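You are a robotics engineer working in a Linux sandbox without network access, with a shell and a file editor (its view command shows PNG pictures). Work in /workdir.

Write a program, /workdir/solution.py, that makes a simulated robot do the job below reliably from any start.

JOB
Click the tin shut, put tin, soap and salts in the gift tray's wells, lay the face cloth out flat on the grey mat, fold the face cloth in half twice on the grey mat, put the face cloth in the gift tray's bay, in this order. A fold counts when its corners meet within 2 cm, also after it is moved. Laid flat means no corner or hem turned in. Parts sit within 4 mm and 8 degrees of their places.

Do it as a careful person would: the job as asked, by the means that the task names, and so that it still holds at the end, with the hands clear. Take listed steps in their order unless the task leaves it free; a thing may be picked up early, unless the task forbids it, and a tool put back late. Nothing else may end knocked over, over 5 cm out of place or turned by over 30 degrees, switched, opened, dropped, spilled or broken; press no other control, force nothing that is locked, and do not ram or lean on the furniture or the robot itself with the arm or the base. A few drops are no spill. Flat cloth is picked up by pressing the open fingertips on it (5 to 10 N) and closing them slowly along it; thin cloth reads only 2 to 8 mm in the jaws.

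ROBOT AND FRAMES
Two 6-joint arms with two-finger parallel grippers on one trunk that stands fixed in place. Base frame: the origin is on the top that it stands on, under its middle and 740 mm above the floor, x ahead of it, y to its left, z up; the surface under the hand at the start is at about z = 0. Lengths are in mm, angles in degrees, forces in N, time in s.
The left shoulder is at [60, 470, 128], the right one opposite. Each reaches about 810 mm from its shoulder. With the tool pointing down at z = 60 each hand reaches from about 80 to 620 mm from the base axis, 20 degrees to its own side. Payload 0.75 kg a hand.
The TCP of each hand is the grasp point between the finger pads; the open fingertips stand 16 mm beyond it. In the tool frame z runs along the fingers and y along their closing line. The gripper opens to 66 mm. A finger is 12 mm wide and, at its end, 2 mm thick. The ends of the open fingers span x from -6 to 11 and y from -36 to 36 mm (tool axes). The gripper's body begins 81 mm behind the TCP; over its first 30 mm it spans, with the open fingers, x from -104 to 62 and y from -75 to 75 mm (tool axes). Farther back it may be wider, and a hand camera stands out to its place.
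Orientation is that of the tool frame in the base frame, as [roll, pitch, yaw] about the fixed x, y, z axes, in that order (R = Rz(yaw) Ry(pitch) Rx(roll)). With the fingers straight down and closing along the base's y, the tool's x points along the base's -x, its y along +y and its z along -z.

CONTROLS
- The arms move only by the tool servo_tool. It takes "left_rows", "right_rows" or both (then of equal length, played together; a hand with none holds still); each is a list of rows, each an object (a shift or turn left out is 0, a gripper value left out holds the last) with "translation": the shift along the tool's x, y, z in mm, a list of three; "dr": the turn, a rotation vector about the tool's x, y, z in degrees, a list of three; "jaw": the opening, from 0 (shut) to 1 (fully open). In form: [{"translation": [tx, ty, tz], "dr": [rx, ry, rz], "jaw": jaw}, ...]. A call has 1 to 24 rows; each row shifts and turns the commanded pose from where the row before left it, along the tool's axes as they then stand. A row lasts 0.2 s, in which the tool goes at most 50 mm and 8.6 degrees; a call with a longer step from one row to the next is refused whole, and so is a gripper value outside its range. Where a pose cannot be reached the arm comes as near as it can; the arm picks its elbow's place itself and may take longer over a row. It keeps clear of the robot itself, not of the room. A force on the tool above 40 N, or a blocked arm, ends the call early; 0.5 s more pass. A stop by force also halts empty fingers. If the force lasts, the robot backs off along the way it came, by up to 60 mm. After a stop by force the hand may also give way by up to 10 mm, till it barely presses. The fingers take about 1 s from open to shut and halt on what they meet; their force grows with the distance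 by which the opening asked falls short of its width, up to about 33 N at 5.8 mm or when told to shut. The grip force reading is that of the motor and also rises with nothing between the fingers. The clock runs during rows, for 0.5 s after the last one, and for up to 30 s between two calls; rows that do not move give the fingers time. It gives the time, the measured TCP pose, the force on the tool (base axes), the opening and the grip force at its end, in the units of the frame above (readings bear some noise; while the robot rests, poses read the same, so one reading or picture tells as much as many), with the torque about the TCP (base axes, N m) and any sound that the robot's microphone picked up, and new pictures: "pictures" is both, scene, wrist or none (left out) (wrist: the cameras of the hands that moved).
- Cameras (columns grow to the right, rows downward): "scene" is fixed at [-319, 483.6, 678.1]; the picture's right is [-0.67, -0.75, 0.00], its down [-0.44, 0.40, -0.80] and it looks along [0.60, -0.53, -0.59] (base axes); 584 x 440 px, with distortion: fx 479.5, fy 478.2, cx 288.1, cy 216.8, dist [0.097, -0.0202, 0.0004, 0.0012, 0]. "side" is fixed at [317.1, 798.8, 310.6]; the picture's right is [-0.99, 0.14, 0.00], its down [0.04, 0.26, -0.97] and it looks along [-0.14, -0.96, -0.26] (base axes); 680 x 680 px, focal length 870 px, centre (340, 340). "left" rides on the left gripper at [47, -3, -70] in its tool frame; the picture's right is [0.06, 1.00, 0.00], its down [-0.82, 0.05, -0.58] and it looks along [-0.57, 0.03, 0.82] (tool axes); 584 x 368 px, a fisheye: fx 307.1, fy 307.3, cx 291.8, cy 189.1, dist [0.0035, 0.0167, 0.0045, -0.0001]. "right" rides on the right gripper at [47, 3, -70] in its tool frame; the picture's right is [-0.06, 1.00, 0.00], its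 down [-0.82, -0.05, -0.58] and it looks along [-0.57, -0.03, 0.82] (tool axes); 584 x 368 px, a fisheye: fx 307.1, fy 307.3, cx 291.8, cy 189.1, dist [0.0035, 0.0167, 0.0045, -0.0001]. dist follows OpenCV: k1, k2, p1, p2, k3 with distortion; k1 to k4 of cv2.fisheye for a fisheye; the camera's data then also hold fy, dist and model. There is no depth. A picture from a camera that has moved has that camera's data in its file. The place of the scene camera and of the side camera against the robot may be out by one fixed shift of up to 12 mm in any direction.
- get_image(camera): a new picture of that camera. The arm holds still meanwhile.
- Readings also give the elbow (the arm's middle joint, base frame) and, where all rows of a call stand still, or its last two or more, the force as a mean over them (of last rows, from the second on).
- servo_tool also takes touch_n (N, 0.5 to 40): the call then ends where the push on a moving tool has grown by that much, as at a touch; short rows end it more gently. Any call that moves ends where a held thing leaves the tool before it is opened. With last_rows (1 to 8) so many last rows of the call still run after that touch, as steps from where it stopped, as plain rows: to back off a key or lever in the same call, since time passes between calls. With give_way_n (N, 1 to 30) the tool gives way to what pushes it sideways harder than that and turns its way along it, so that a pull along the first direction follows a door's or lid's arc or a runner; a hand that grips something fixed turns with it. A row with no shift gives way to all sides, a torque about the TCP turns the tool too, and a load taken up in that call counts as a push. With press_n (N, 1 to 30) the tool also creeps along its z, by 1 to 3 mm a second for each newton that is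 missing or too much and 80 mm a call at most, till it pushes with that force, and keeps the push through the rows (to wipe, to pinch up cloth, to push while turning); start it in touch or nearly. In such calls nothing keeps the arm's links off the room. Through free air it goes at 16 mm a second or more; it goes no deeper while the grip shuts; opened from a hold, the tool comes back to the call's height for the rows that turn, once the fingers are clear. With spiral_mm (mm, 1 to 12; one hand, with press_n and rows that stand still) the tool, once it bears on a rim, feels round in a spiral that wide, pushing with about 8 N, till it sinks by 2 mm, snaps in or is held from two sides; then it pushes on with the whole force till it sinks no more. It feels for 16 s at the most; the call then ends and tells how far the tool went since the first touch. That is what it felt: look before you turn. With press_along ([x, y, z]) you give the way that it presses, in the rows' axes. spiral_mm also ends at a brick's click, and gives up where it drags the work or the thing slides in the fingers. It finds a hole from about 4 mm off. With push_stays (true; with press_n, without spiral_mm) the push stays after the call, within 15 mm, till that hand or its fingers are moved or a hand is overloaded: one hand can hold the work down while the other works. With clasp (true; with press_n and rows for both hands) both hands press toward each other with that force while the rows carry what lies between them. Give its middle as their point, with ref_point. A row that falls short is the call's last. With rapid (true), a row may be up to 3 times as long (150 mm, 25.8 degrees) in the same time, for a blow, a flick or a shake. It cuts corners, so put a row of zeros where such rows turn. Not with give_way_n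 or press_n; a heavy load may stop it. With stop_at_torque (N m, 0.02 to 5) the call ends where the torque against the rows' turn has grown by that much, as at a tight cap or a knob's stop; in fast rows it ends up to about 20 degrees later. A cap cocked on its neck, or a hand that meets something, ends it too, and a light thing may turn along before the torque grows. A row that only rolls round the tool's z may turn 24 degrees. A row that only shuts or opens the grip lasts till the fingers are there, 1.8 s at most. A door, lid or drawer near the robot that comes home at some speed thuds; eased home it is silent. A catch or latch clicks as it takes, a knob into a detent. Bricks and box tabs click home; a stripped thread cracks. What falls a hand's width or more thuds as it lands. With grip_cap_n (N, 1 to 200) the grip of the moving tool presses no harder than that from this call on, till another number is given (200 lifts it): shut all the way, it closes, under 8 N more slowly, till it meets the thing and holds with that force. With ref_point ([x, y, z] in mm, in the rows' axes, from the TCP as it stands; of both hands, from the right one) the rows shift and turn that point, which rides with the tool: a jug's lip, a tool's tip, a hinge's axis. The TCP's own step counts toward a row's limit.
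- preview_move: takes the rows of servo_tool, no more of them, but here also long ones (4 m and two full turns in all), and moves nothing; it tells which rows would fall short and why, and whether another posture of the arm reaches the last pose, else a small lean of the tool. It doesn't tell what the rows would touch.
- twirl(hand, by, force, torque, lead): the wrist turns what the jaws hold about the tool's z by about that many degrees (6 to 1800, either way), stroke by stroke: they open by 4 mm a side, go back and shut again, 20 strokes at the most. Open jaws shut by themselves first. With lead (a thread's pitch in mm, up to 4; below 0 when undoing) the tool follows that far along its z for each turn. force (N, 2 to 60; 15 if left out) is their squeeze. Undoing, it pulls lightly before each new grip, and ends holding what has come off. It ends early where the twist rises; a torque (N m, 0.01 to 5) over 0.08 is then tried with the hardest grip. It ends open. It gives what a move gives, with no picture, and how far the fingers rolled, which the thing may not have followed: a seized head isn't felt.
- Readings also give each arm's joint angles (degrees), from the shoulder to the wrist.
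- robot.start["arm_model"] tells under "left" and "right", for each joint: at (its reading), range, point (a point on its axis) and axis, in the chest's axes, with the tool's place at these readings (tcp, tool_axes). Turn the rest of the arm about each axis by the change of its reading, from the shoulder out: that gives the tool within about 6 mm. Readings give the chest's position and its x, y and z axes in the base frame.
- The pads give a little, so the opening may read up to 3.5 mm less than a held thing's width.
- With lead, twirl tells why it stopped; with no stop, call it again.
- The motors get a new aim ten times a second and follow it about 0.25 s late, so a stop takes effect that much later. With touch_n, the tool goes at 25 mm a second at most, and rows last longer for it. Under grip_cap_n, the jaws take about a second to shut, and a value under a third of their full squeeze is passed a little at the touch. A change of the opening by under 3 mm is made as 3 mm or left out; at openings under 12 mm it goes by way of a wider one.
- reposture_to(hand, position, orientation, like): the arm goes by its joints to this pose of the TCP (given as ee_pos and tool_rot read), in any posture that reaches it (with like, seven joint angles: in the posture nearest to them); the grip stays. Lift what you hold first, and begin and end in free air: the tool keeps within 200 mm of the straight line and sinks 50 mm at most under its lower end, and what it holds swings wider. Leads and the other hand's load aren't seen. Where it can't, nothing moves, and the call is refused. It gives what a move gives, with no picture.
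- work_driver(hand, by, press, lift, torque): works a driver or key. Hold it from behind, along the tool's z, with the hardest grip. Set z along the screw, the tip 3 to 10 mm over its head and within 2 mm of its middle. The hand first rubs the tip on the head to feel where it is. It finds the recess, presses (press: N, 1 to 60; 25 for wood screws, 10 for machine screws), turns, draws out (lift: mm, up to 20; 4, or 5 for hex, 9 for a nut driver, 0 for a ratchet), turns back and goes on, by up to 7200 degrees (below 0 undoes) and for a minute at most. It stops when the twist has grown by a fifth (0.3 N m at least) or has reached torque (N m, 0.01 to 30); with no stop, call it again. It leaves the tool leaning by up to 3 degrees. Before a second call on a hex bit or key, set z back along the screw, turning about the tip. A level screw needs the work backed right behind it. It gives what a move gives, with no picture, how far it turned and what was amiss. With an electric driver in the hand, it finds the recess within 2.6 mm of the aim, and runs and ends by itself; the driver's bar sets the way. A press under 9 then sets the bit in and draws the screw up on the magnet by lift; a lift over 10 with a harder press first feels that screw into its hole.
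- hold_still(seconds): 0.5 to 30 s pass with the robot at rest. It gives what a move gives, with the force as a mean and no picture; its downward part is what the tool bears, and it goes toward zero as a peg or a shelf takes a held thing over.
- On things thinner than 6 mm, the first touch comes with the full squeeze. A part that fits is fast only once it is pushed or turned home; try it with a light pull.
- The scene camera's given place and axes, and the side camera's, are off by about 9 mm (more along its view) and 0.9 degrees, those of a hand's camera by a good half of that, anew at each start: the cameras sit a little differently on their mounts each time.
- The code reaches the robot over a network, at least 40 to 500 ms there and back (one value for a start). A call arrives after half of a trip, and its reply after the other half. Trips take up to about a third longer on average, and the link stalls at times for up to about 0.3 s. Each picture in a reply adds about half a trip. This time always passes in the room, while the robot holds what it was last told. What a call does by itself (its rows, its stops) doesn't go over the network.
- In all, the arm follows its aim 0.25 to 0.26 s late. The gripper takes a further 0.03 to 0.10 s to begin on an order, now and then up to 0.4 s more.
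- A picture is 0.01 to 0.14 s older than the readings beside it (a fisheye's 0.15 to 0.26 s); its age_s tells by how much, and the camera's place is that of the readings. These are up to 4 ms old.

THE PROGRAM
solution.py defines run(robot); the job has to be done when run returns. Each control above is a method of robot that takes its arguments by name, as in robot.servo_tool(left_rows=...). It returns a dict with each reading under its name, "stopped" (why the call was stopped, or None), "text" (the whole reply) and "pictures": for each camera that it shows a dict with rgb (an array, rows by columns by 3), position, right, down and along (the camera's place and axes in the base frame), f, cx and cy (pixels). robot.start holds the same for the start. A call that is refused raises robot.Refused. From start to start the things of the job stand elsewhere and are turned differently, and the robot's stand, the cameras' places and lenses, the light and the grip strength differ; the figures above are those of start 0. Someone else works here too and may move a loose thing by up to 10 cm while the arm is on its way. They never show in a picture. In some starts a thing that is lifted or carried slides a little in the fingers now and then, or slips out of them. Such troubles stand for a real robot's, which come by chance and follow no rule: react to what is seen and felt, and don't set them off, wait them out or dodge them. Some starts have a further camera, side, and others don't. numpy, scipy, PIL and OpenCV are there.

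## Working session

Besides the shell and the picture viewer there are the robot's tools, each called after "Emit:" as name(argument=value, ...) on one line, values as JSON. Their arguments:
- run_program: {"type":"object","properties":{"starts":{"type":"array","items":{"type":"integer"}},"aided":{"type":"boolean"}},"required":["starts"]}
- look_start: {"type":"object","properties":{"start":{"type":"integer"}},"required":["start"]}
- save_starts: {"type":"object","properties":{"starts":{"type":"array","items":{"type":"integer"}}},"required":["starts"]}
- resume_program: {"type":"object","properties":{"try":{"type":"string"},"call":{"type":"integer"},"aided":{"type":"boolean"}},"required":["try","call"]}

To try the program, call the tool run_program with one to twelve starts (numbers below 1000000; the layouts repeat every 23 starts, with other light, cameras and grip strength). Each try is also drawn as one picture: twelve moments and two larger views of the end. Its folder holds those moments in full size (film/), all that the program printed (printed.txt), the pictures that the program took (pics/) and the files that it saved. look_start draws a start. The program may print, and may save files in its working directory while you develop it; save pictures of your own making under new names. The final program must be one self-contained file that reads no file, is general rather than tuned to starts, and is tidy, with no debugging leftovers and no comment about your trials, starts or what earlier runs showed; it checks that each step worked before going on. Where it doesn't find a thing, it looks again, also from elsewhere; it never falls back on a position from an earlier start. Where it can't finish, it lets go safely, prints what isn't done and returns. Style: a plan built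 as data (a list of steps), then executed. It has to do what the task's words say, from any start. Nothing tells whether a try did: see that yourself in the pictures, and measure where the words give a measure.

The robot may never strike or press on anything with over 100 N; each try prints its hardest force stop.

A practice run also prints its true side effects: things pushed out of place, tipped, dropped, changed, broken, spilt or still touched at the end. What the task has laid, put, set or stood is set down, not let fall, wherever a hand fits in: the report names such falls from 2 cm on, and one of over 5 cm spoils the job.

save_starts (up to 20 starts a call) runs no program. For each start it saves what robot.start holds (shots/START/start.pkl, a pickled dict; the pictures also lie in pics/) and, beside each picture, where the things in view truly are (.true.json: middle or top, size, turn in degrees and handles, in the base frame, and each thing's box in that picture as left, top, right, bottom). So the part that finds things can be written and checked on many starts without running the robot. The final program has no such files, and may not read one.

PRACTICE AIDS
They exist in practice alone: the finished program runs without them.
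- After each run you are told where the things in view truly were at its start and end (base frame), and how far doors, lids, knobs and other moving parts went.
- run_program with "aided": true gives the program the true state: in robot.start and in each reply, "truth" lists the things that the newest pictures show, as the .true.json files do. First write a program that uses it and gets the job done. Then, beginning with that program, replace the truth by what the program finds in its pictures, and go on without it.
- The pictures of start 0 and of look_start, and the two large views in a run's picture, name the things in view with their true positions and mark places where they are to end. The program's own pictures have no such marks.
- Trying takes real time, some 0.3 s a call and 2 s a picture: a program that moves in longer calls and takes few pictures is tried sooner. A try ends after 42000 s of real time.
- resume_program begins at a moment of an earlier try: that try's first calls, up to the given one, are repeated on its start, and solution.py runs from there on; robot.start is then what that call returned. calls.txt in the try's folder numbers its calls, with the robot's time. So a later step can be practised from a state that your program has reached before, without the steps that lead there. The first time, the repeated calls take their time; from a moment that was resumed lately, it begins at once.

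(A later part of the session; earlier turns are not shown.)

```bash
cd /workdir && cat src/e_cloth_view.py dev/e11.py dev/e12.py dev/logwrap.py dev/cals.py dev/build.sh dev/dry.py dev/t27.py dev/lib.py dev/tags.py | cut -c1-400
```

```text
# ---------------------------------------------------------------- the cloth in pictures

CLOTH_SIDE, CLOTH_HEIGHT = 280.0, 3.0


def fit_line(points):
    """A point on the best line, its direction (first point to last) and the points' scatter."""
    middle = points.mean(0)
    _, spread, axes = np.linalg.svd(points - middle, full_matrices=False)
    return middle, axes[0] * np.sign(axes[0] @ (points[-1] - points[0])), spread[1] / math.sqrt(len(points))


def meeting(point_a, way_a, point_b, way_b):
    return point_a + way_a * ((point_b - point_a) @ across(way_b)) / (way_a @ across(way_b) + 1e-9)


class Corner:
    """A corner of the cloth's outline; `flaw` is small for a true corner that lies flat."""

    def __init__(self, point, inward, angle, flaw):
        self.point, self.inward, self.angle, self.flaw = point, inward, angle, flaw

    def inside(self, depth):
        return self.point + depth * heading(self.inward)


def outside_polygon(points, polygon):
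    """How far each point lies outside a polygon; below 0 inside it."""
    polygon = np.asarray(polygon, np.float32)
    return np.array([-cv2.pointPolygonTest(polygon, (float(x), float(y)), True) for x, y in points])


class Sheet:
    """The four-sided figure that fits an outline. Its corners: far right, far left, near left, near right."""

    def __init__(self, outline):
        corners = cv2.boxPoints(cv2.minAreaRect(outline.astype(np.float32))).astype(float)
        corners = np.array(sorted(corners, key=lambda corner: (bearing(corner - corners.mean(0)) + 90) % 360))
        for reach in (16, 6, 4):
            lines = [self.edge(outline, a, b, reach) for a, b in zip(corners, np.roll(corners, -1, 0))]
            corners = np.array([meeting(*lines[k - 1], *lines[k]) for k in range(4)])
        self.corners, self.middle = corners, corners.mean(0)
        self.sides = norm(np.roll(corners, -1, 0) - corners)
        self.ahead = unit(corners[0] + corners[1] - corners[2] - corners[3])
        self.size = np.array([self.sides[1::2].mean(), self.sides[::2].mean()])
        self.misfit = max(np.abs(outside_polygon(outline, corners)).max(), outside_polygon(corners, outline).max() - 2)

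    @staticmethod
    def edge(outline, start, end, reach):
        way = unit(end - start)
        share = (outline - start) @ way / norm(end - start)
        near = (np.abs((outline - start) @ across(way)) < reach) & (np.abs(share - 0.5) < 0.44)
        return fit_line(outline[near][np.argsort(share[near])])[:2] if near.sum() > 12 else (start, way)

    def corner(self, index):
        return Corner(self.corners[index], bearing(self.middle - self.corners[index]), 90.0, 0.0)


class ClothView:
    """The cloth's outline on the table, anticlockwise in steps of 2 mm, from one picture."""

    STEP = 2.0

    def __init__(self, camera, z=CLOTH_HEIGHT):
        self.camera = camera
        self.outline, self.open = np.zeros((0, 2)), np.zeros(0, bool)
        labels, count = ndimage.label(cloth_mask(camera.rgb))
        patches = []
        for label in np.flatnonzero(np.bincount(labels.ravel())[1:] > 300) + 1:
            middle = camera.on_plane(np.argwhere(labels == label).mean(0)[::-1], z)
            if -120 < middle[0] < 620 and abs(middle[1]) < 750:
                patches.append(labels == label)
        self.mask = ndimage.binary_fill_holes(max(patches, key=np.sum)) if patches else None
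        if patches:
            self.trace(z)

    def trace(self, z):
        fine = cv2.resize(cv2.GaussianBlur(self.mask.astype(np.float32), (0, 0), 0.6), None, fx=3, fy=3)
        contours, _ = cv2.findContours((fine > 0.5).astype(np.uint8), cv2.RETR_EXTERNAL, cv2.CHAIN_APPROX_NONE)
        pixels = ndimage.gaussian_filter1d((max(contours, key=len)[:, 0] - 1) / 3, 2, axis=0, mode="wrap")
        points = self.camera.on_plane(pixels, z)[:, :2]
        free = sample(clear_mask(self.camera.rgb, 3).astype(np.uint8), pixels, 0) > 0
        if cv2.contourArea(points.astype(np.float32), True) < 0:
            points, free = points[::-1], free[::-1]
        along = np.r_[0, np.cumsum(np.minimum(norm(np.diff(points, axis=0)), 10))]
        marks = np.arange(0, along[-1], self.STEP)
        self.outline = np.stack([np.interp(marks, along, values) for values in points.T], -1)
        self.open = np.interp(marks, along, free) > 0.99

    @property
    def whole(self):
        return len(self.open) > 0 and self.open.mean() > 0.99

    @property
    def area(self):
        return cv2.contourArea(self.outline.astype(np.float32)) if len(self.outline) else 0.0

    @property
    def middle(self):
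        moments = cv2.moments(self.outline.astype(np.float32))
        return np.array([moments["m10"], moments["m01"]]) / moments["m00"]

    def front(self, way, depth):
        """The point `depth` inside the outline, straight that way from its middle."""
        ray = self.middle + np.outer(np.arange(0, 260, 2.0), way)
        return ray[max(np.flatnonzero(outside_polygon(ray, self.outline) < -depth), default=0)]

    def full_square(self):
        """The corners of the square that the cloth would cover if it lay open."""
        best = (-1.0, None)
        for angle in range(90):
            axes = np.array([heading(angle), heading(angle + 90)])
            local = self.outline @ axes.T
            ends = np.array([np.percentile(local, 2, 0) + CLOTH_SIDE / 2, np.percentile(local, 98, 0) - CLOTH_SIDE / 2])
            for x, y in np.ndindex(2, 2):
                centre = np.array([ends[x, 0], ends[y, 1]])
                score = np.exp(-(outside_box(local, centre, (CLOTH_SIDE, CLOTH_SIDE)) / 4) ** 2).sum()
                if score > best[0]:
                    best = (score, box_corners(centre, (CLOTH_SIDE, CLOTH_SIDE)) @ axes)
        return best[1]

    def corners(self, leg=34):
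        """The outline's sharp corners, the best first."""
        count, far, near = len(self.outline), round(leg / self.STEP), 3
        if count < 4 * far:
            return []
        before, after = (unit(np.roll(self.outline, shift, 0) - self.outline) for shift in (7, -7))
        bend = np.where((across(after) * before).sum(1) > 0, (before * after).sum(1), -1)
        found = []
        for index in np.flatnonzero((bend > -0.62) & (bend == ndimage.maximum_filter1d(bend, 13, mode="wrap"))):
            legs = [(index + way * np.arange(near, far + 1)) % count for way in (-1, 1)]
            if not self.open[(index + np.arange(-10, 11)) % count].all():
                continue
            legs = [leg[np.logical_and.accumulate(self.open[leg])] for leg in legs]
            (point_a, way_a, scatter_a), (point_b, way_b, scatter_b) = (fit_line(self.outline[leg]) for leg in legs)
            point = meeting(point_a, way_a, point_b, way_b)
            angle = math.degrees(math.acos(np.clip(way_a @ way_b, -1, 1)))
            flaw = abs(angle - 90) / 10 + scatter_a + scatter_b + norm(self.outline - point).min() / 2
            found.append(Corner(point, bearing(way_a + way_b), angle, flaw))
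        return sorted(found, key=lambda corner: corner.flaw)

STARTS=[0,1,3,4,5,6,7,8,9,11,12,15]
def run(robot):
    s,rig,W,L,R=quick(robot); v=STARTS.index(s)
    P=Packer(W); F=Folder(W,P); H=F.hands
    rig.move({arm:[W.rest_pose(arm)] for arm in W.arms},speed=220,jaw=FULL_GAP)
    P.shut_tin()
    for p in (SHUT_TIN,SOAP,SALTS): P.fill_well(p)
    F.FIRST_BIAS=[-4,-9][v%2]; F.FIRST_RUN=[145,180][v//2%2]
    try:
        F.make_room(); F.lay_flat(); F.fold_once()
        strip=Sheet(F.view.outline); way=across(strip.ahead)
        pose=stance(strip.middle+strip.ahead*[0,22,-22][v%3],0,R.facing(strip.middle,bearing(strip.ahead),180))
        print('! v',F.FIRST_BIAS,F.FIRST_RUN,[0,22,-22][v%3])
        if not H.pinch({R:H.reach(R,pose,strip.ahead)},height=15): return
        for k,(run_,lean) in enumerate([[(190,25),(250,45)],[(190,45),(250,25)],[(250,35),(190,35)],[(290,45),(220,35)]][v//3]):
            for adv in range(100,-1,-10):
                path=[H.leaned(R,p,strip.ahead,20) for p in H.laying(shifted(pose,way*adv,24),way,run_,lean)]
                if all(p is not None for p in path): break
            else: print('! no path'); return
            up=[shifted(R.goal,up=40),shifted(pose,up=120)] if k==0 else [path[3],shifted(path[2],way*40,50)]
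            if not H.carry({R:up+path[:1]},100): print('! lost'); return
            print('! hang',tell(F,way)) if k==0 else 0
            if not H.carry({R:path[1:]},100): print('! lost'); return
            print('! lay',run_,lean,adv,tell(F,way))
        last=R.goal.copy(); H.let_go([R],34)
        F.find(last[:2]-way*60,14.,0.7); sq=Sheet(F.view.outline); print('! square',sq.sides.round(),'%.1f'%sq.misfit,tell(F,way))
        mode=[0,1,2,1,2,0,2,0,1,0,1,3][v]; edge=sq.corners[1:3].mean(0); way=across(sq.ahead)
        W.park(R); yaw=L.facing(edge,bearing(sq.ahead),180)
        if mode==0:
            g=last.copy(); g[3]=yaw; g=H.reach(L,g,sq.ahead); back=g-np.r_[50*tool_frame(g)[:3,2],0,0,0]
            W.travel(L,back,jaw=50,rest=2,pictures='wrist'); rig.go(L,g,speed=60,pictures='wrist'); rig.stay([L],4,jaw=0,pictures='wrist'); print('!  gap',L.gap)
        else:
            g=[0,stance(edge-way*22,0,yaw,-way*8),stance(edge-way*16,0,L.facing(edge,bearing(way),180),-way*8),stance(edge-way*38,0,yaw)][mode]
            H.pinch({L:H.reach(L,g)},height=24)
        g=L.goal.copy(); g[4:]=0
        if not H.carry({L:[H.reach(L,shifted(g,-way*a,z-g[2])) for a,z in ((5,55),(30,120),(40,185))]},90): print('! lost',mode); return
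        print('! hangL',mode,tell(F,way))
        bay=carry(W.tray,raised(BAY_CENTRE,0))[:2]
        for sg in sorted((1,-1),key=lambda sg: sg*W.tray[:2,0]@heading(L.outward(bay))):
            d=sg*W.tray[:2,0]; yaw=g[3]+wrap(bearing(d)-bearing(way)); tip=bay+d*58
            yaw=L.facing(tip,yaw)
            path=[H.leaned(L,p,None,20) for p in H.laying(stance(tip,32,yaw),d,200,35)]
            if all(p is not None for p in path): break
        else: print('! no bay path'); return
        if not H.carry({L:[shifted(path[0],up=25)]},120) or not H.carry({L:path},90): print('! lost'); return
        print('! laid',tell(F,d))
        H.let_go([L],34 if mode!=2 else 60)
        vw=H.view(L,bay,20.,0.7); sq=Sheet(vw.outline); print('! bay',sq.sides.round(),carry(inverse(W.tray),raised(sq.middle,0))[:2]-BAY_CENTRE,tell(F,d))
        F.put_tray_back()
    except Trouble as e: print('! trouble',e)

STARTS=[3,4,7,9,11,12,13,18,2,16,10,0]
def run(robot):
    s,rig,W,L,R=quick(robot); v=STARTS.index(s) if s in STARTS else 7
    P=Packer(W); F=Folder(W,P); H=F.hands
    rig.move({arm:[W.rest_pose(arm)] for arm in W.arms},speed=220,jaw=FULL_GAP)
    F.FIRST_LEAN=[40,52][v%2]
    def square(point,way):
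        F.find(point,14.,0.7); sq=Sheet(F.view.outline); print('! sq',sq.sides.round(),'%.1f'%sq.misfit); return sq
    try:
        F.make_room(); F.lay_flat()
        try: F.fold_once()
        except Trouble as e: print('! trouble',e)
        strip=Sheet(F.view.outline); way=-across(strip.ahead)
        if v>=6:
            for k in range(2):
                pts={arm:strip.middle-strip.ahead*45+across(strip.ahead)*sg*100 for arm,sg in((L,1),(R,-1))}
                H.slide({arm:(p,p+strip.ahead*14) for arm,p in pts.items()},force=[1.0,3.0][k],height=15); print('! S%d'%k,tell(F))
                if v>=9: break
            F.find(strip.middle,8.,0.85); strip=Sheet(F.view.outline)
        off=[22,38,52][v%3]; lean=[60,45][v//3%2]
        pose=stance(strip.middle+strip.ahead*off,0,R.facing(strip.middle,bearing(strip.ahead),180))
        print('! v lean1',F.FIRST_LEAN,'off',off,'lean',lean)
        if H.pinch({R:H.reach(R,pose,strip.ahead)},height=15):
            length=[140,150,165][v%3]
            path=[H.leaned(R,p,strip.ahead,20) for p in H.laying(shifted(pose,way*50,25),way,200,lean,length)]
            if any(p is None for p in path): print('! no path',[p is None for p in path]); path=[p for p in path if p is not None]
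            if not H.carry({R:[shifted(R.goal,up=40),shifted(pose,-way*40,120)]+path[:1]},100): print('! lost')
            print('! hang',tell(F,way))
            if not H.carry({R:path[1:]},100): print('! lost')
            print('! lay',tell(F,way))
        last=R.goal.copy(); H.let_go([R],30); print('! free',tell(F,way))
        sq=square(last[:2]-way*60,way)
        def gather(g,keep=False):
            c=sq.corners[2]; d=unit(sq.corners[0]-c); p=H.reach(R,stance(c+d*24,0,R.facing(c,bearing(d),180)),d)
            H.come_down({R:p},66,5)
            rig.stay([R],11,jaw=[66]*7+[(66*2+g)/3,(66+2*g)/3,g],press_n=2.0,pictures='wrist'); print('! G%d'%g,R.gap,tell(F,way))
            if keep: return p,d
            rig.stay([R],3,jaw=66); H.rise([R]); print('! open',tell(F,way))
        for op in [['G34','G20','C'],['P','U','G28','C'],['M','P','G28','C']][(v//3+v)%3]:
            if op[0]=='G': gather(int(op[1:]))
            elif op=='C':
                p,d=gather(0,True); g=R.goal.copy()
                if not H.carry({R:[H.reach(R,shifted(g,d*a,z-g[2]),d) for a,z in((3,40),(25,110),(70,180),(110,245))]},90): print('! lost')
                print('! Chang',tell(F,way))
                path=[H.leaned(R,q,d,25) for q in H.laying(shifted(p,up=16),-d,230,0,200)]
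                if not H.carry({R:[q for q in path if q is not None]},90): print('! lost')
                print('! Claid',tell(F,way)); rig.stay([R],4,jaw=66); H.rise([R]); print('! Cfree',tell(F,way))
            elif op=='P':
                p=(sq.corners[0]+sq.corners[3])/2-way*25+sq.ahead*10
                H.slide({R:(p,p+way*10)},force=3.0,height=30); print('! P',tell(F,way))
            elif op=='U':
                p=sq.middle-sq.ahead*30
                H.slide({R:(p,p+way*14)},force=1.0,height=28); print('! U',tell(F,way))
            elif op=='M':
                edge=(sq.corners[0]+sq.corners[3])/2; g=H.reach(R,stance(edge-way*16,0,R.facing(edge,bearing(way),180)),way)
                H.pinch({R:g},height=24); g=R.goal.copy()
                if not H.carry({R:[H.reach(R,shifted(g,-way*a,z-g[2]),way) for a,z in ((5,55),(30,120),(100,185))]},90): print('! lost')
                path=[H.leaned(R,q,way,20) for q in H.laying(shifted(g,up=24-g[2]),way,150,20)]
                if not H.carry({R:[q for q in path if q is not None]},90): print('! lost')
                rig.stay([R],4,jaw=[20,36,50,60]); H.rise([R]); print('! M',tell(F,way))
            if op[0]!='G': sq=square(sq.middle,way)
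        # recovery
        c=sq.corners[2]; d=unit(sq.corners[0]-c)
        for k,f in enumerate((1.0,1.0)):
            g=H.reach(R,stance(c+d*[42,60][k],0,R.facing(c,bearing(d),180)),d)
            H.pinch({R:g},height=26,force=f,gap=[56,50][k])
            if 2.5<R.gap<7.5 or k: break
            rig.stay([R],4,jaw=60); H.rise([R])
        g=R.goal.copy(); end=F.goal+[170,115]; start=np.array([330,end[1]-470]); dd=unit(end-start)
        yaw=R.facing(start,g[3]+wrap(bearing(-dd)-bearing(d)))
        up=[W.within_reach(R,shifted(g,d*a,z-g[2])) for a,z in((5,60),(30,200),(40,400))]
        H.carry({R:up},120); print('! Rhang',tell(F))
        path=[W.within_reach(R,q) for q in H.laying(stance(end,14,yaw),dd,450,0,365)]
        H.carry({R:path},130); rig.stay([R],4,jaw=60); H.rise([R]); print('! Rlaid',tell(F))
        F.find(end-dd*170); F.smooth(); print('! recovered')
    except Trouble as e: print('! trouble',e)
ECHO=0


import pickle as _pickle, time as _time
np.set_printoptions(suppress=True, linewidth=200, precision=1)
class _Log:
    def __init__(s, robot):
        s._r = robot; s.start = robot.start; s.Refused = robot.Refused; s.n = 0
        s.f = open('log.pkl', 'wb'); s.t0 = _time.time(); s.note(dict(name='start', kw={}, out=robot.start))
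    def note(s, rec):
        _pickle.dump(rec, s.f); s.f.flush()
    def __getattr__(s, name):
        def call(**kw):
            out = getattr(s._r, name)(**kw); s.n += 1; s._last = out
            s.note(dict(name=name, kw=kw, out=out, wall=_time.time() - s.t0))
            if name != 'preview_move' and 'time_s' in out:
                line = '#%d t%.1f w%.0f' % (s.n, out['time_s'], _time.time() - s.t0)
                for h in ('left', 'right'):
                    if h + '_rows' in kw:
                        line += ' %s %s F%s g%.1f/%.0f' % (h[0].upper(), np.array(out[h + '_ee_pos']), np.array(out[h + '_ft_force']).round(0), out[h + '_finger_gap'], out[h + '_grasp_force'])
                extra = [l for l in out['text'].split('\n') if l and not l.startswith(('time_s', 'left_', 'right_', 'chest', 'left joints', 'right joints'))]
                print(line, list(out.get('pictures') or {}) or '', ' | '.join(extra)[:260], flush=True)
            else:
                print('#%d' % s.n, name, kw.get('camera', ''), flush=True)
            return out
        return call
def truth(reply, name):
    return next((t for t in reply.get('truth', []) if t['name'] == name), None)
_run = run
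def run(robot):
    import sys, traceback
    real = sys.stdout; sys.stdout = open('trace.txt', 'w', buffering=1); log = _Log(robot)
    try:
        return _run(log)
    except BaseException:
        traceback.print_exc(file=sys.stdout); raise
    finally:
        sys.stdout.close(); sys.stdout = real
        print('wall %.0f s' % (_time.time() - log.t0), '|', ' / '.join(l.strip() for l in open('trace.txt') if l.startswith('!'))[:int(globals().get("ECHO",1500))])

KEYS={0: (-319.0, 483.6, 678.1), 1: (-288.0, -849.2, 1051.0), 2: (-234.0, -729.6, 652.3), 3: (-241.9, -686.0, 851.5), 4: (-314.9, -649.2, 853.2), 5: (-382.0, 434.5, 632.9), 6: (-305.4, 316.1, 856.5), 7: (-295.0, -1318.8, 1330.3), 8: (150.8, 647.8, 885.3), 9: (-207.4, -1016.2, 1090.2), 10: (-198.3, -553.0, 865.1), 11: (-416.7, -666.2, 710.1), 12: (-26.1, -771.9, 874.4), 13: (-342.5, -523.5, 870.2),
CALS={1: ((-288.0, -849.2, 1051.0), {'L': ([1.1062300914941703, 0.5009167367152502, -0.3376150648286717, -2.2371906468555203, 1.3458117989813325, 0.7244745560945313], [[0.06756664509925517, -0.8118936140509266, -0.5798823224873781, 47.702248671494615], [0.9976608523566416, 0.06102155300539708, 0.03080898803642777, -3.529614217168692], [0.010371699236409262, -0.5806075520798312, 0.8141174966322826,
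def quick(robot):
    rig=Rig(robot); W=World(rig); key=np.array(robot.start['pictures']['scene']['position'])
    s=min(KEYS,key=lambda s:norm(key-KEYS[s]))
    if s not in CALS: W.survey()
    else:
        cal=CALS[s][1]
        for arm in W.arms:
            o,m=cal[arm.side[0].upper()]; arm.offsets=np.array(o); arm.mount=np.array(m); arm.goal=arm.pose()
        W.places={TRAY:np.array(cal['tray']),MAT:np.array(cal['mat'])}
    L,R=W.arms
    print('CAL',dict(L=(L.offsets.tolist(),L.mount.tolist()),R=(R.offsets.tolist(),R.mount.tolist()),tray=W.tray.tolist(),mat=W.mat.tolist()))
    return s,rig,W,L,R
def cl(rig,cam='side',tag=''):
    cams=[c for c in cam.split(',') if c in rig.robot.start['pictures']] or ['scene']
    for c in cams: o=rig.robot.get_image(camera=c)
    t=truth(o,'face cloth')
    if t:
        print('   cloth',tag,np.array(t['own_corners']).astype(int).tolist(),t['lies_open'],t['top_z']); return np.array(t['own_corners'])
#!/bin/bash
# usage: build.sh [experiment file]   (with logging wrapper)
cd /workdir
if [ -n "$1" ]; then cat src/[a-y]_*.py dev/cals.py "$@" dev/logwrap.py > solution.py; else cat src/[a-z]_*.py dev/logwrap.py > solution.py; fi
python3 -c "import ast;ast.parse(open('solution.py').read())"
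# dry run of an experiment's geometry: dry.py files... ; poses are only checked, nothing is simulated
exec(open('/workdir/dev/lib.py').read())
for f in sys.argv[1:]: exec(compile(open(f).read(),f,'exec'))
def dry(s):
    st=pickle.load(open(f'/workdir/shots/{s}/start.pkl','rb')); T={}
    for f in glob.glob(f'/workdir/shots/{s}/pics/*.true.json'):
        for t in json.load(open(f))['things']: T[t['name']]=t
    rig=Rig(FakeRobot(st)); W=World(rig); t=T["gift tray's bay"]
    W.places={TRAY:flat_frame(*t['top'][:2],t['yaw'])@flat_frame(0,41,0),MAT:flat_frame(*T['grey mat']['top'][:2],0)}
    def play(tracks,jaw=None,pictures=None,**o):
        for a,tr in tracks.items():
            bad=[p.round() for p in tr if p is not None and not(W.can_stand(a,p,5) and W.headroom(p)>2)]
            if bad: print('  BAD',a.side,len(bad),bad[0],a.reaches(bad[0]),round(W.headroom(bad[0])))
            for p in tr:
                if p is not None: a.goal=p
            a.gap=8.
        return True
    rig.play=play
    for a in W.arms: a.pose=(lambda a=a:a.goal); a.goal=W.rest_pose(a)
    P=Packer(W); F=Folder(W,P)
    def slide(p): W.places[TRAY]=frame(raised(p-W.tray[:2,3],0))@W.tray
    P.slide_tray=slide; F.make_room(); return F
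class V:
    def __init__(s,c,size):
        q=box_corners(c,size); s.outline=np.vstack([line_edge(a,b,2)[:,:2] for a,b in zip(q,np.roll(q,-1,0))]); s.whole=True; s.middle=np.array(c); s.area=size[0]*size[1]
exec(open('/workdir/dev/dry.py').read())
tell=lambda *a:''; both_views=lambda F:None
import builtins
def print(*a,**k):
    if any(w in str(a[0]) for w in('bent','BAD','==','unreach','trouble','leans')): builtins.print(*a)
for v,s in enumerate(STARTS):
    print('==',s); F=dry(s); F.view=V(F.goal,(277,277)); C=raised(F.goal_corners(1.5),3); n=[0]
    def trueC(F):
        n[0]+=1
        return C if n[0]==1 else C[[0,1,1,0]]-[60,0,0]
    try:
        kind,kw=ONE[v]; p=(fold_under if kind=='U' else fold_over)(F,**kw)
        F.view=V(p,(140,280)); p,way=fold_two(F,**TWO[v]); F.find=lambda *a:None; F.view=V(p,(142,142)); pack(F,p,way)
    except Trouble as e: print('trouble',e)
import os
if os.path.exists('/workdir/tmp/m1.png'): os.remove('/workdir/tmp/m1.png')
import sys,glob,pickle,json; sys.path.insert(0,'/workdir/dev')
for _f in sorted(glob.glob('/workdir/src/[a-y]_*.py')): exec(compile(open(_f).read(),_f,'exec'))
from montage import montage
np.set_printoptions(suppress=True,linewidth=200,precision=2)
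def rundir(n): return glob.glob('/workdir/runs/%03d_*'%n)[0] if isinstance(n,int) else n
def load(n):
    L=[]
    with open(rundir(n)+'/log.pkl','rb') as f:
        while True:
            try: L.append(pickle.load(f))
            except EOFError: break
    return L[0] if isinstance(L[0],list) else L
def truth(reply,name): return next((t for t in reply.get('truth',[]) if t['name']==name),None)
def bgr(a): return np.ascontiguousarray(a[...,::-1])
class FakeRobot:
    def __init__(s,start): s.start=start
def read_cal(path):
    return eval([l for l in open(path+'/trace.txt') if l.startswith('CAL')][-1][4:])
def cam_of(L,k,side,cal):
    arm=Arm(side,L[0]['out']); o,m=cal[side[0].upper()]; arm.offsets=np.array(o); arm.mount=np.array(m); arm.update(L[k]['out'])
    c=Camera(L[k]['out']['pictures'][side]); c.place=arm.true_tool()@arm.mount; return c
def draw_view(v,im=None):
    c=v.camera; im=bgr(c.rgb).copy() if im is None else im
    for p,o in zip(c.pixels(raised(v.outline,3)),v.open): 
        x,y=np.round(p).astype(int)
        if 0<=y<im.shape[0] and 0<=x<im.shape[1]: im[y,x]=(0,255,0) if o else (0,0,255)
    for k in v.corners():
        a,b=np.round(c.pixels(raised([k.point,k.inside(30)],3))).astype(int); cv2.line(im,tuple(a),tuple(b),(255,0,0),1); cv2.putText(im,'%.1f'%k.flaw,tuple(a),0,.45,(255,255,255),1)
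    return im
exec(open('/workdir/dev/lib.py').read())
# tags.py run starts cams tag1,tag2,... cols scale [half-size]: the last picture of that camera before each '! tag' line
run=int(sys.argv[1]); ims=[];labs=[]; half=float(sys.argv[7]) if len(sys.argv)>7 else 200
for s in sys.argv[2].split(','):
    d='/workdir/runs/%03d_start%s'%(run,s); L=load(d); T=open(d+'/trace.txt').read().split('\n'); marks=[]; n=0; on=False
    for l in T:
        if l.startswith('#'): n=int(l.split()[0][1:])
        if l.startswith('! V'): on=True
        if on and l.startswith('!'): marks.append((l[1:].split()[0],n))
    for tag in sys.argv[4].split(','):
        name,_,k=tag.partition(':'); hits=[n for t,n in marks if t==name]
        for cam in sys.argv[3].split(','):
            if len(hits)<=int(k or 0): ims.append(np.zeros((280,380,3),np.uint8)); labs.append(''); continue
            n=hits[int(k or 0)]; c=cam
            i=next(i for i in range(n,-1,-1) if c in (L[i]['out'].get('pictures') or {})); pic=L[i]['out']['pictures'][c]; im=bgr(pic['rgb'])
            if c in('side','scene'):
                C=Camera(pic); t=truth(L[i]['out'],'face cloth'); p=np.array(t['centre'] if t else [250,-150,20.]); p[2]=max(p[2],40)
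                u,v=C.pixels(p); r=C.focal[0]*half/norm(p-C.place[:3,3])
                M=np.array([[190/r,0,190-u*190/r],[0,190/r,140-v*190/r]]); im=cv2.warpAffine(im,M,(380,280),flags=cv2.INTER_CUBIC)
            else: im=cv2.resize(im[38:,68:516],(380,280),interpolation=cv2.INTER_AREA)
            ims.append(im); labs.append('s%s #%d %s %s'%(s,i,tag,c[0]))
montage(ims,'/workdir/tmp/m1.png',int(sys.argv[5]),float(sys.argv[6]),labs); print(len(ims))
```

```bash
cd /workdir && cat src/g_packer.py
```

```text
# ---------------------------------------------------------------- handling tin, lid, soap and salts

class Hold:
    """A part in the jaws: its frame in the tool's, and how the camera saw it when it was taken."""

    def __init__(self, part, local, seen):
        self.part, self.local, self.seen = part, local, seen

    def pose(self, foot, yaw):
        """The hand's pose that has the part's foot at this point."""
        pose = stance(foot, foot[2], yaw)
        pose[:3] += foot - (tool_frame(pose) @ self.local)[:3, 3]
        return pose


class Packer:
    """The left hand's work with the small parts."""

    VIEWS = ((270, 60, -5), (270, -60, -5), (330, 150, -15), (330, -130, -15), (400, 0, -25), (400, 120, -30))

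    def __init__(self, world):
        self.world, self.rig, self.arm = world, world.rig, world.rig.left
        self.places = {}
        self.seated = set()

    # ------------------------------------------------------------ seeing

    def ground(self, point):
        """The height of what a part would stand on at a point; None far from the tray."""
        local = carry(inverse(self.world.tray), raised(point, 0))
        if outside_box(local, (0, 0), TRAY_SIZE) > 0:
            return 0.0 if norm(local) < 350 and norm(point[:2]) > 65 else None
        return BAY_FLOOR if outside_box(local, BAY_CENTRE, BAY_SIZE) < 0 else TRAY_TOP

    def well(self, part):
        centre, depth = WELLS[part]
        return self.world.tray @ flat_frame(*centre, 0, TRAY_TOP - depth)

    def picture(self, hold=None, search=False):
        """The newest picture; the tray's place is brought up to date from it."""
        camera = self.world.camera(self.arm)
        places = dict(self.places)
        if hold:
            places[hold.part] = self.arm.true_tool() @ hold.local
        hidden = sum(cover(camera, carry(place, part.bulk)) for part, place in places.items()) > 0
        self.tray_seen = self.world.follow_tray(camera, hidden, search)
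        self.places.update({part: self.well(part) for part in self.seated})
        return camera

    def spot(self, part, camera, hold=None):
        """Update a part's place from a picture; False if it does not show."""
        view = PartView(part, camera)
        if hold:
            view.clear &= ~ndimage.binary_dilation(hold.part.colour(camera.rgb) > 0.3, iterations=3)
        place, score = view.near(self.places[part]) if part in self.places else (None, 0.0)
        if score < 0.8:
            place, score = max((place, score), view.search(self.ground), key=lambda fit: fit[1])
        print("   spot", part.name, "%.2f" % score, None if place is None else carry(inverse(self.world.tray), place[:3, 3]))  # DEBUG
        if score > 0.55:
            self.places[part] = place
        return score > 0.55

    def find(self, *parts):
        """Look over the tray, from further places if need be, till all these parts have shown."""
        missing = set(parts)
        for distance, twist, tilt in self.VIEWS:
            if self.world.look(self.arm, carry(self.world.tray, raised(BAY_CENTRE, 0)), distance, twist, tilt):
                camera = self.picture(search=True)
                for part in (set(self.places) | missing) - self.seated:
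                    if self.tray_seen and self.spot(part, camera):
                        missing.discard(part)
                if self.tray_seen and not missing:
                    return
        raise Trouble(" and ".join(part.name for part in missing) + " could not be found")

    def in_jaws(self, part, local):
        """Where the newest picture shows the held part in the tool's frame, or None."""
        camera = Camera(self.rig.reply["pictures"][self.arm.side])
        camera.place = self.arm.mount
        seen, score = PartView(part, camera).near(local, rises=True)
        print("   in jaws", "%.2f" % score, seen[:3, 3] - local[:3, 3], self.arm.gap)  # DEBUG
        return seen if score > 0.5 and self.arm.gap > part.width - 6 else None

    # ------------------------------------------------------------ planning

    def finger_room(self, part, pose, opening):
        """How far the opened fingers stay from the other parts and from the tray's walls."""
        fingers = pose[:2] + np.outer([-1, 1], across(heading(pose[3]))) * (opening / 2 + 3)
        room = [norm(fingers - place[:2, 3]).min() - other.radius - 6 - 0.3 * (place[2, 3] + other.height - pose[2])
                for other, place in self.places.items()
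                if other is not part and place[2, 3] + other.height > pose[2] - 3
                and norm(place[:2, 3] - pose[:2]) > 15]
        if pose[2] < TRAY_TOP + 1.5:
            local = carry(inverse(self.world.tray), raised(fingers, 0))
            walls = np.maximum(-outside_box(local, BAY_CENTRE, BAY_SIZE), outside_box(local, (0, 0), TRAY_SIZE))
            room.append(walls.min() - 7)
        return min(room + [10.0])

    def best_stance(self, part, place, opening, goal=None):
        """The hand's pose for a part at `place` that also suits `goal`; a round part is not turned on the way."""
        goal = place if goal is None else goal
        spin = 0 if part.round else wrap(bearing(goal[:, 1]) - bearing(place[:, 1]), 180)
        over_walls = np.clip(TRAY_TOP + 2 - place[2, 3], part.grip_height, max(part.height - 8, part.grip_height))
        choices = []
        for more in range(0, 360, 15 if part.round else 180):
            yaw = self.arm.facing(place[:2, 3], bearing(place[:, 1]) + more)
            for height in {part.grip_height, over_walls}:
                first, last = (stance(spot[:2, 3], spot[2, 3] + height, yaw + turned)
                               for spot, turned in ((place, 0), (goal, spin)))
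                room = min(self.finger_room(part, first, opening), self.finger_room(part, last, part.width + 12))
                choices.append((abs(yaw + spin / 2 - self.arm.outward(first)) / 60 + height / 4 - room, first, last))
        for _, first, last in sorted(choices, key=lambda choice: choice[0]):
            if self.world.can_stand(self.arm, first, 20) and self.world.can_stand(self.arm, last, 20):
                return first
        if goal is place:
            raise Trouble(part.name + " is out of reach")
        return self.best_stance(part, place, opening)

    def route(self, hold, start, end):
        """A path of poses that keeps the held part and the fingers clear of the other parts."""
        foot = min((tool_frame(pose) @ hold.local)[2, 3] for pose in (start, end))
        tall = [(other, place) for other, place in self.places.items() if place[2, 3] + other.height > foot - 4]
        reach = max(hold.part.radius, hold.part.width / 2 + 12) + 5
        for side in sorted(range(-120, 121, 20), key=abs):
            middle = shifted((start + end) / 2, across(unit(end[:2] - start[:2])) * side)
            if self.world.can_stand(self.arm, middle) and all(
                    distance_to_leg(place[:2, 3], a[:2], b[:2]) > other.radius + reach
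                    for other, place in tall for a, b in ((start, middle), (middle, end))):
                return [start, middle, end]
        rise = max([place[2, 3] + other.height + 8 - foot for other, place in tall] + [0])
        return [shifted(start, up=rise), shifted(end, up=rise), end]

    def free_spot(self, part):
        """The place in the bay that is farthest from its walls and from the other parts."""
        def room(place):
            walls = -outside_box(carry(inverse(self.world.tray), place[:3, 3]), BAY_CENTRE, BAY_SIZE)
            return min([walls] + [norm(other[:2, 3] - place[:2, 3]) - 30
                                  for key, other in self.places.items() if key is not part])
        return max((self.world.tray @ flat_frame(BAY_CENTRE[0] + x, BAY_CENTRE[1] + y, 0, BAY_FLOOR)
                    for x in range(-50, 51, 25) for y in range(-50, 51, 25)), key=room)

    # ------------------------------------------------------------ acting

    def rise(self, jaw=None):
        pose = self.arm.goal
        self.rig.go(self.arm, shifted(pose, up=max(95 - pose[2], 30)), speed=120, jaw=jaw)

    def pick(self, part, goal=None):
        """Take a part after two close looks at it; None if it is not where it was or is not held."""
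        arm, opening = self.arm, min(part.width + 20, FULL_GAP)
        grasp = self.best_stance(part, self.places[part], opening, goal)
        top = self.places[part][2, 3] + part.height
        hover = shifted(grasp, heading(grasp[3]) * (-35 if part is SALTS else 0), max(85, top + 25) - grasp[2])
        self.world.travel(arm, hover, height=95, jaw=FULL_GAP, rest=2, pictures="wrist")
        for close in (False, True):
            before = self.places[part]
            if not self.spot(part, self.picture()) or norm((self.places[part] - before)[:2, 3]) > (4 if close else 15):
                self.rise()
                return None
            place = self.places[part]
            grasp[:2] = place[:2, 3]
            if not part.round:
                grasp[3] += wrap(bearing(place[:, 1]) - grasp[3], 180)
            if not close:
                self.rig.go(arm, shifted(grasp, up=top + 9 - grasp[2]), speed=90, rest=2, pictures="wrist")
        self.rig.lower(arm, grasp, (10, 4.5, 0), jaw=opening)
        self.rig.stay([arm], 3, jaw=0, pictures="wrist")
        local = inverse(arm.true_tool()) @ flat_frame(*place[:2, 3], arm.pose()[3] + 90, place[2, 3])
        local[1, 3] = 0
        seen = self.in_jaws(part, local)
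        if seen is None:
            self.let_go(part)
            return None
        del self.places[part]
        return Hold(part, local, seen)

    def let_go(self, part):
        self.rig.stay([self.arm], jaw=min(part.width + 12, FULL_GAP))
        self.rise()

    def bring(self, hold, place, rim, aside=0.0):
        """Carry the held part over `place`, or `aside` of it, a little above `rim`; False if it is lost."""
        arm, part, now = self.arm, hold.part, self.arm.goal
        yaw = now[3] + (0 if part.round else wrap(bearing(place[:, 1]) - now[3], 180))
        seated = hold.pose(place[:3, 3], yaw)
        if not self.world.can_stand(arm, seated) or self.finger_room(part, seated, part.width + 12) < 0:
            yaw = self.best_stance(part, place, part.width + 12)[3]
        point = place[:2, 3] + heading(yaw) * aside
        tops = [other[2, 3] + key.height - 6 for key, other in self.places.items()
                if aside and norm(other[:2, 3] - point) < key.radius + part.radius + 15]
        end = hold.pose(raised(point, max(rim, TRAY_TOP, *tops) + 14), yaw)
        start = shifted(now, up=max(end[2] - now[2], 0))
        return self.rig.go(arm, start, *self.route(hold, start, end), speed=90, rest=2, pictures="wrist")

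    def slide(self, hold):
        """Allow for what the part has slid in the jaws; how far it slid, or None if it is gone."""
        seen = self.in_jaws(hold.part, hold.seen) if self.arm.side in self.rig.reply["pictures"] else None
        if seen is None:
            return None
        slid = (seen - hold.seen)[:3, 3] * [1, 0, 1]
        if norm(slid) > 1.2:
            hold.local, hold.seen = frame(slid) @ hold.local, seen
        return norm(slid)

    def feel_in(self, hold, place, rim):
        """Lower the part into a seat, circling lightly on its rim; True if it got down to `place`."""
        arm = self.arm
        yaw = arm.goal[3] + (0 if hold.part.round else wrap(bearing(place[:, 1]) - arm.goal[3], 180))
        mouth, depth = hold.pose(raised(place[:2, 3], rim), yaw), rim - place[2, 3]
        circles = [shifted(mouth, heading(45 * k) * (1.2 + 0.11 * k), -2 - 0.09 * k) for k in range(16)]
        if not (self.rig.lower(arm, mouth, (9.5, 5.5, 2)) and self.rig.play(
                {arm: [mouth] + [shifted(mouth, up=-2)] * 2 + circles + [shifted(mouth, up=-5)] * 3})):
            return False
        print("   felt", arm.pose() - mouth, arm.force)  # DEBUG
        if arm.pose()[2] > mouth[2] - 2.2:
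            return False
        mouth[:2] = (mouth[:2] + arm.pose()[:2]) / 2
        self.rig.lower(arm, mouth, (-depth,))
        print("   down", arm.pose() - mouth, arm.force)  # DEBUG
        return arm.pose()[2] < mouth[2] - depth + 2.5

    def set_down(self, hold):
        """Put the held part back on the bay's floor."""
        place = self.free_spot(hold.part)
        if self.bring(hold, place, TRAY_TOP) and self.slide(hold) is not None:
            self.rig.lower(self.arm, hold.pose(place[:3, 3], self.arm.goal[3]), (6, -1))
        self.places[hold.part] = place
        self.let_go(hold.part)

    def seat(self, part):
        """The frame that a part is to get to, and the height of the rim round it."""
        if part is LID:
            tin = self.places[TIN]
            return tin @ frame([0, 0, TIN.height - 6.5]), tin[2, 3] + TIN.height
        return self.well(part), TRAY_TOP

    def deliver(self, part):
        """Carry a part into its seat, which is looked at once more on the way, and let it go."""
        hold = self.pick(part, self.seat(part)[0])
        if hold is None:
            return False
        touched = False
        for _ in range(4):
            place, rim = self.seat(part)
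            self.bring(hold, place, rim, 40 if part is LID else 0)
            slid = self.slide(hold)
            if slid is None:
                self.rise(jaw=FULL_GAP)
                return False
            camera = self.picture(hold, search=True)
            if not (self.spot(TIN, camera, hold) if part is LID else self.tray_seen) or (touched and slid > 2.5):
                break
            if norm((self.seat(part)[0] - place)[:2, 3]) > 10:
                continue
            place, rim = self.seat(part)
            if part is LID and not (self.bring(hold, place, rim) and self.slide(hold) is not None):
                continue
            if self.feel_in(hold, place, rim):
                self.let_go(part)
                return True
            touched = True
        self.set_down(hold)
        return False

    # ------------------------------------------------------------ the steps

    def press_lid(self):
        """Press the lid home with shut fingers, harder till it snaps."""
        arm, place = self.arm, self.places[SHUT_TIN]
        touch = stance(place[:2, 3], place[2, 3] + SHUT_TIN.height + 2, arm.goal[3])
        self.world.travel(arm, shifted(touch, up=25), jaw=0, rest=4)
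        self.rig.lower(arm, touch, (8, 2))
        snaps = self.rig.snaps
        for force in (14, 30):
            if self.rig.snaps == snaps:
                self.rig.stay([arm], 12, press_n=force)
        self.rise()

    def shut_tin(self):
        self.find(TIN, LID, SOAP, SALTS)
        for _ in range(5):
            snaps = self.rig.snaps
            if self.deliver(LID):
                self.places[SHUT_TIN] = self.places.pop(TIN)
                if self.rig.snaps == snaps:
                    self.press_lid()
                if self.rig.snaps > snaps:
                    return
                self.places[TIN] = self.places.pop(SHUT_TIN)
                self.places[LID] = self.places[TIN] @ frame([0, 0, TIN.height - 4])
                hold = self.pick(LID)
                if hold:
                    self.set_down(hold)
            self.find(TIN, LID)
        raise Trouble("the tin did not click shut")

    def sits_in_well(self, part):
        """Whether a close look shows the part down in its well."""
        for _ in range(2):
            pose = self.best_stance(part, self.well(part), 0)
            self.world.travel(self.arm, stance(pose[:2] - heading(pose[3]) * 30, 100, pose[3]), height=100,
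                              jaw=FULL_GAP, rest=2, pictures="wrist")
            before = self.world.tray
            camera = self.picture(search=True)
            if norm((self.world.tray - before)[:2, 3]) < 10:
                break
        place, score = PartView(part.sunk(WELLS[part][1]), camera).near(self.well(part), rises=True)
        off = inverse(self.well(part)) @ place
        print("!  sits", part.name, "%.2f" % score, off[:3, 3], "%.1f" % bearing(off[:, 0]))  # DEBUG
        return score > 0.55 and norm(off[:2, 3]) < 5 and off[2, 3] < 0.65 * WELLS[part][1]

    def find_tray(self):
        for distance, twist, tilt in self.VIEWS:
            if self.world.look(self.arm, self.world.tray[:2, 3], distance + 40, twist, tilt):
                self.picture(search=True)
                if self.tray_seen:
                    return
        raise Trouble("the gift tray could not be found")

    def wall_grip(self, shift):
        """A pose astride the bay's wall, as nearly in line with the tray's middle and the shift as may be."""
        tray, half = self.world.tray, np.array(TRAY_SIZE) / 2 - 3
        spots = [((side * half[0], y), 90) for side in (-1, 1) for y in range(-115, 11, 25)]
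        spots += [((x, -half[1]), 0) for x in range(-75, 76, 25)]
        spots = [(carry(tray, raised(local, 0))[:2], bearing(tray[:, 0]) + yaw) for local, yaw in spots]
        for point, yaw in sorted(spots, key=lambda spot: abs((spot[0] - tray[:2, 3]) @ across(shift))):
            pose = stance(point, BAY_FLOOR + 7, self.arm.facing(point, yaw, 180))
            if all(self.world.can_stand(self.arm, shifted(pose, share * shift), 30) for share in (0, 1)):
                return pose
        raise Trouble("the gift tray's wall is out of reach")

    def slide_tray(self, point):
        """Slide the tray by its wall till its middle is at that point."""
        for _ in range(4):
            self.find_tray()
            shift = point - self.world.tray[:2, 3]
            print("!  tray off", shift, "%.1f" % bearing(self.world.tray[:, 0]))  # DEBUG
            if norm(shift) < 8:
                return
            pose = self.wall_grip(shift)
            self.world.travel(self.arm, shifted(pose, up=45), jaw=26, rest=3)
            if self.rig.lower(self.arm, pose, (18, 0)):
                self.rig.stay([self.arm], 3, jaw=0)
                if self.arm.gap > 2 and self.rig.go(self.arm, shifted(pose, shift), speed=50):
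                    self.world.places[TRAY] = frame(raised(shift, 0)) @ self.world.tray
                self.rig.stay([self.arm], 2, jaw=24)
            self.rise()
        raise Trouble("the gift tray would not slide")

    def fill_well(self, part):
        for attempt in range(5):
            if attempt or part not in self.places:
                self.find(part)
            if self.deliver(part):
                self.places[part] = self.well(part)
                if self.sits_in_well(part):
                    self.seated.add(part)
                    return
            print("! again", part.name)  # DEBUG
        raise Trouble(part.name + " did not go into the well")
```

```bash
cd /workdir && for d in runs/014_* runs/015_*; do awk -v d=$d '/^#/{n=$1; t=$2; w=$3} /^!  strip/{print d, n, t, w, $0}' $d/trace.txt; done; head -5 runs/014_start5/calls.txt | cut -c1-200; grep -n "strip" -B14 runs/014_start5/trace.txt | cut -c1-220 | tail -22; sed -n '95,125p' runs/014_start5/calls.txt | cut -c1-100 | head -3
```

```text
runs/014_start12 #142 get_image side !  strip [283. 137. 276. 139.] 4.6 <2: [-11   2   3] [-8  0  8]>
runs/014_start15 #111 get_image side !  strip [282. 138. 287. 140.] 9.1 <0.51 [ 20 276  12 277]>
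runs/014_start4 #130 get_image side !  strip [283. 139. 276. 144.] 5.6 <2: [-7  4  4] [-7  2  6]>
runs/014_start5 #140 get_image side !  strip [286. 142. 277. 137.] 3.7 <0.51 [ 10 273  12 276]>
runs/014_start6 #280 get_image side !  strip [283. 139. 281. 141.] 6.1 <0.51 [ 19 273   7 278]>
runs/014_start8 #111 get_image side !  strip [278. 126. 290. 123.] 8.0 <0.46 [ 34 272  46 276]>
runs/015_start13 #53 get_image side !  strip [282. 139. 285. 138.] 8.7 <0.51 [ 14 275  10 278]>
runs/015_start3 #45 get_image side !  strip [285. 140. 290. 152.] 12.2 <2: [-8 17  0] [-30  19   3]>
runs/015_start7 #45 get_image side !  strip [288. 141. 283. 142.] 5.7 <2: [-8 11  2] [-15  10   9]>
1 2.3 s servo_tool
2 4.7 s servo_tool
3 8.2 s servo_tool
4 10.4 s servo_tool
5 11.9 s servo_tool
206-#130 t310.8 w876 L [223.   37.4  31.1] F[-0. -2.  3.] g64.2/0 R [ 230.6 -196.9   33.4] F[1. 2. 3.] g63.8/0  
207-#131 t311.8 w882 L [223.   36.6  23.7] F[ 1. -1.  3.] g64.2/0 R [ 230.9 -196.5   25.2] F[1. 0. 4.] g63.8/0  
208-#132 t315.8 w927 L [224.9  34.9  21. ] F[ 1. -3. 10.] g4.6/23 R [ 229.9 -193.9   20. ] F[-2. -0.  9.] g6.6/23  
209-!  gaps [4.6, 6.6]
210-#133 t321.4 w997 L [255.6  43.1  25.9] F[-7.  8.  1.] g4.4/23 R [ 263.5 -205.1   20.2] F[-6. -3.  1.] g6.2/23  
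211-#134 t322.8 w1011 L [285.8  41.3  27. ] F[-8.  9.  1.] g4.4/23 R [ 292.9 -204.2   19.5] F[-6. -3.  1.] g6.2/23  
212-#135 t329.0 w1057 L [286.4  41.3  26.5] F[-5.  5.  1.] g22.4/0 R [ 293.5 -204.2   19.3] F[-0. -0.  2.] g22.4/0  
213-#136 t331.0 w1073 L [314.3  48.8  99.2] F[ 0. -1. -5.] g22.4/0 R [ 323.2 -208.3   95.9] F[ 0.  1. -4.] g22.4/0  
214-#137 t334.8 w1083 L [271.9 430.4 238.2] F[ 5. -2.  2.] g22.4/0  
215-#138 t340.2 w1096 R [232.3 -66.4 316.1] F[-2. -6. -4.] g65.8/0 ['right'] 
216-#139 t343.1 w1104 R [232.6 -65.8 317.9] F[ 0. -3. -2.] g0.0/16 ['right'] 
217-   view [233.  -86.4] area 0.50 open 1.00
218-#140 get_image side
219-   cloth [[175, -227, 5], [184, -222, 3], [173, 51, 5], [166, 49, 15]] 0.51 29.0
220:!  strip [286. 142. 277. 137.] 3.7 <0.51 [ 10 273  12 276]>
95 214.0 s servo_tool
96 219.6 s servo_tool
97 220.8 s servo_tool
```

```bash
cd /workdir && for d in runs/016_*; do echo $d; grep '^!' $d/trace.txt | sed -n '/^! V/,$p' | grep -E "V |half|moved|down |under" | tr '\n' ' ' | cut -c1-420; echo; done 2>/dev/null | grep -B1 "V U"
```

```text
runs/016_start11
! V U {'kind': 'edge', 'depth': 50} {'depth': 76, 'force': 9} ! half <0.41 [175 186 209 149]> ! moved [array([10., -8.]), array([0., 0.])] ! down [4.3, 1.1] <0.31 [ 73  65 204 149]> ! under <0.33 [ 68  53 205 149]> 
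--
runs/016_start12
! V U {'depth': 45, 'zend': 18} {'lean0': 25, 'b': 14, 'depth': 45} ! half <0.64 [226 105 271 189]> ! moved [array([0., 0.]), array([1., 0.])] ! down [4.0, 4.3] <2: [28 25 -4] [ 32 -27 -15]> ! under <2: [26 24 -5] [ 13 -17  -8]> 
--
runs/016_start13
! V U {'low': 55} {'lean0': 25, 'b': 8, 'zend': 42} ! half <0.64 [141 207 142 267]> ! moved [array([0., 0.]), array([0., 0.])] ! down [3.7, 3.8] <0.49 [ 39 204  48 267]> ! under <0.51 [ 26 225  28 269]> 
--
runs/016_start3
! V U {} {'left': False, 'lean0': 50, 'b': 20} ! half <0.44 [212 157 274 148]> ! moved [array([0., 0.]), array([ 3., -1.])] ! down [4.3, 0.8] <0.41 [198  47 275 129]> ! under <0.42 [199  33 273 129]> 
--
runs/016_start4
! V U {'depth': 40} {'left': False, 'depth': 74, 'lean0': 50, 'b': 20} ! half <0.48 [197 198 266 214]> ! moved [array([20., -3.]), array([0., 0.])] ! down [3.7, 0.0] <0.41 [ 80  30 273 217]> ! under <0.41 [ 85  23 273 217]> 
--
runs/016_start6
! V U {'kind': 'par', 'depth': 57} {'lean0': 25, 'b': 14} ! half <0.67 [160 186 156 277]> ! moved [array([0., 0.]), array([1., 0.])] ! down [4.1, 3.9] <0.51 [ 42 181  54 276]> ! under <0.51 [ 22 216  41 276]> 
--
runs/016_start7
! V U {'stay': False} {'depth': 74, 'lean0': 25, 'b': 14} ! half <0.46 [211 153 277 192]> ! moved [array([3., 5.]), array([-11.,  10.])] ! down [4.4, 0.2] <0.44 [187  39 276 182]> ! under <0.46 [207  44 275 184]> 
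--
runs/016_start9
! V U {'depth': 57, 'low': 95} {'left': False, 'lean0': 50, 'b': 12, 'depth': 45} ! half <0.44 [196 157 276 213]> ! moved [array([0., 0.]), array([0., 0.])] ! down [4.3, 0.4] <0.42 [148  50 276 213]> ! under <0.43 [147  50 276 213]> 
```

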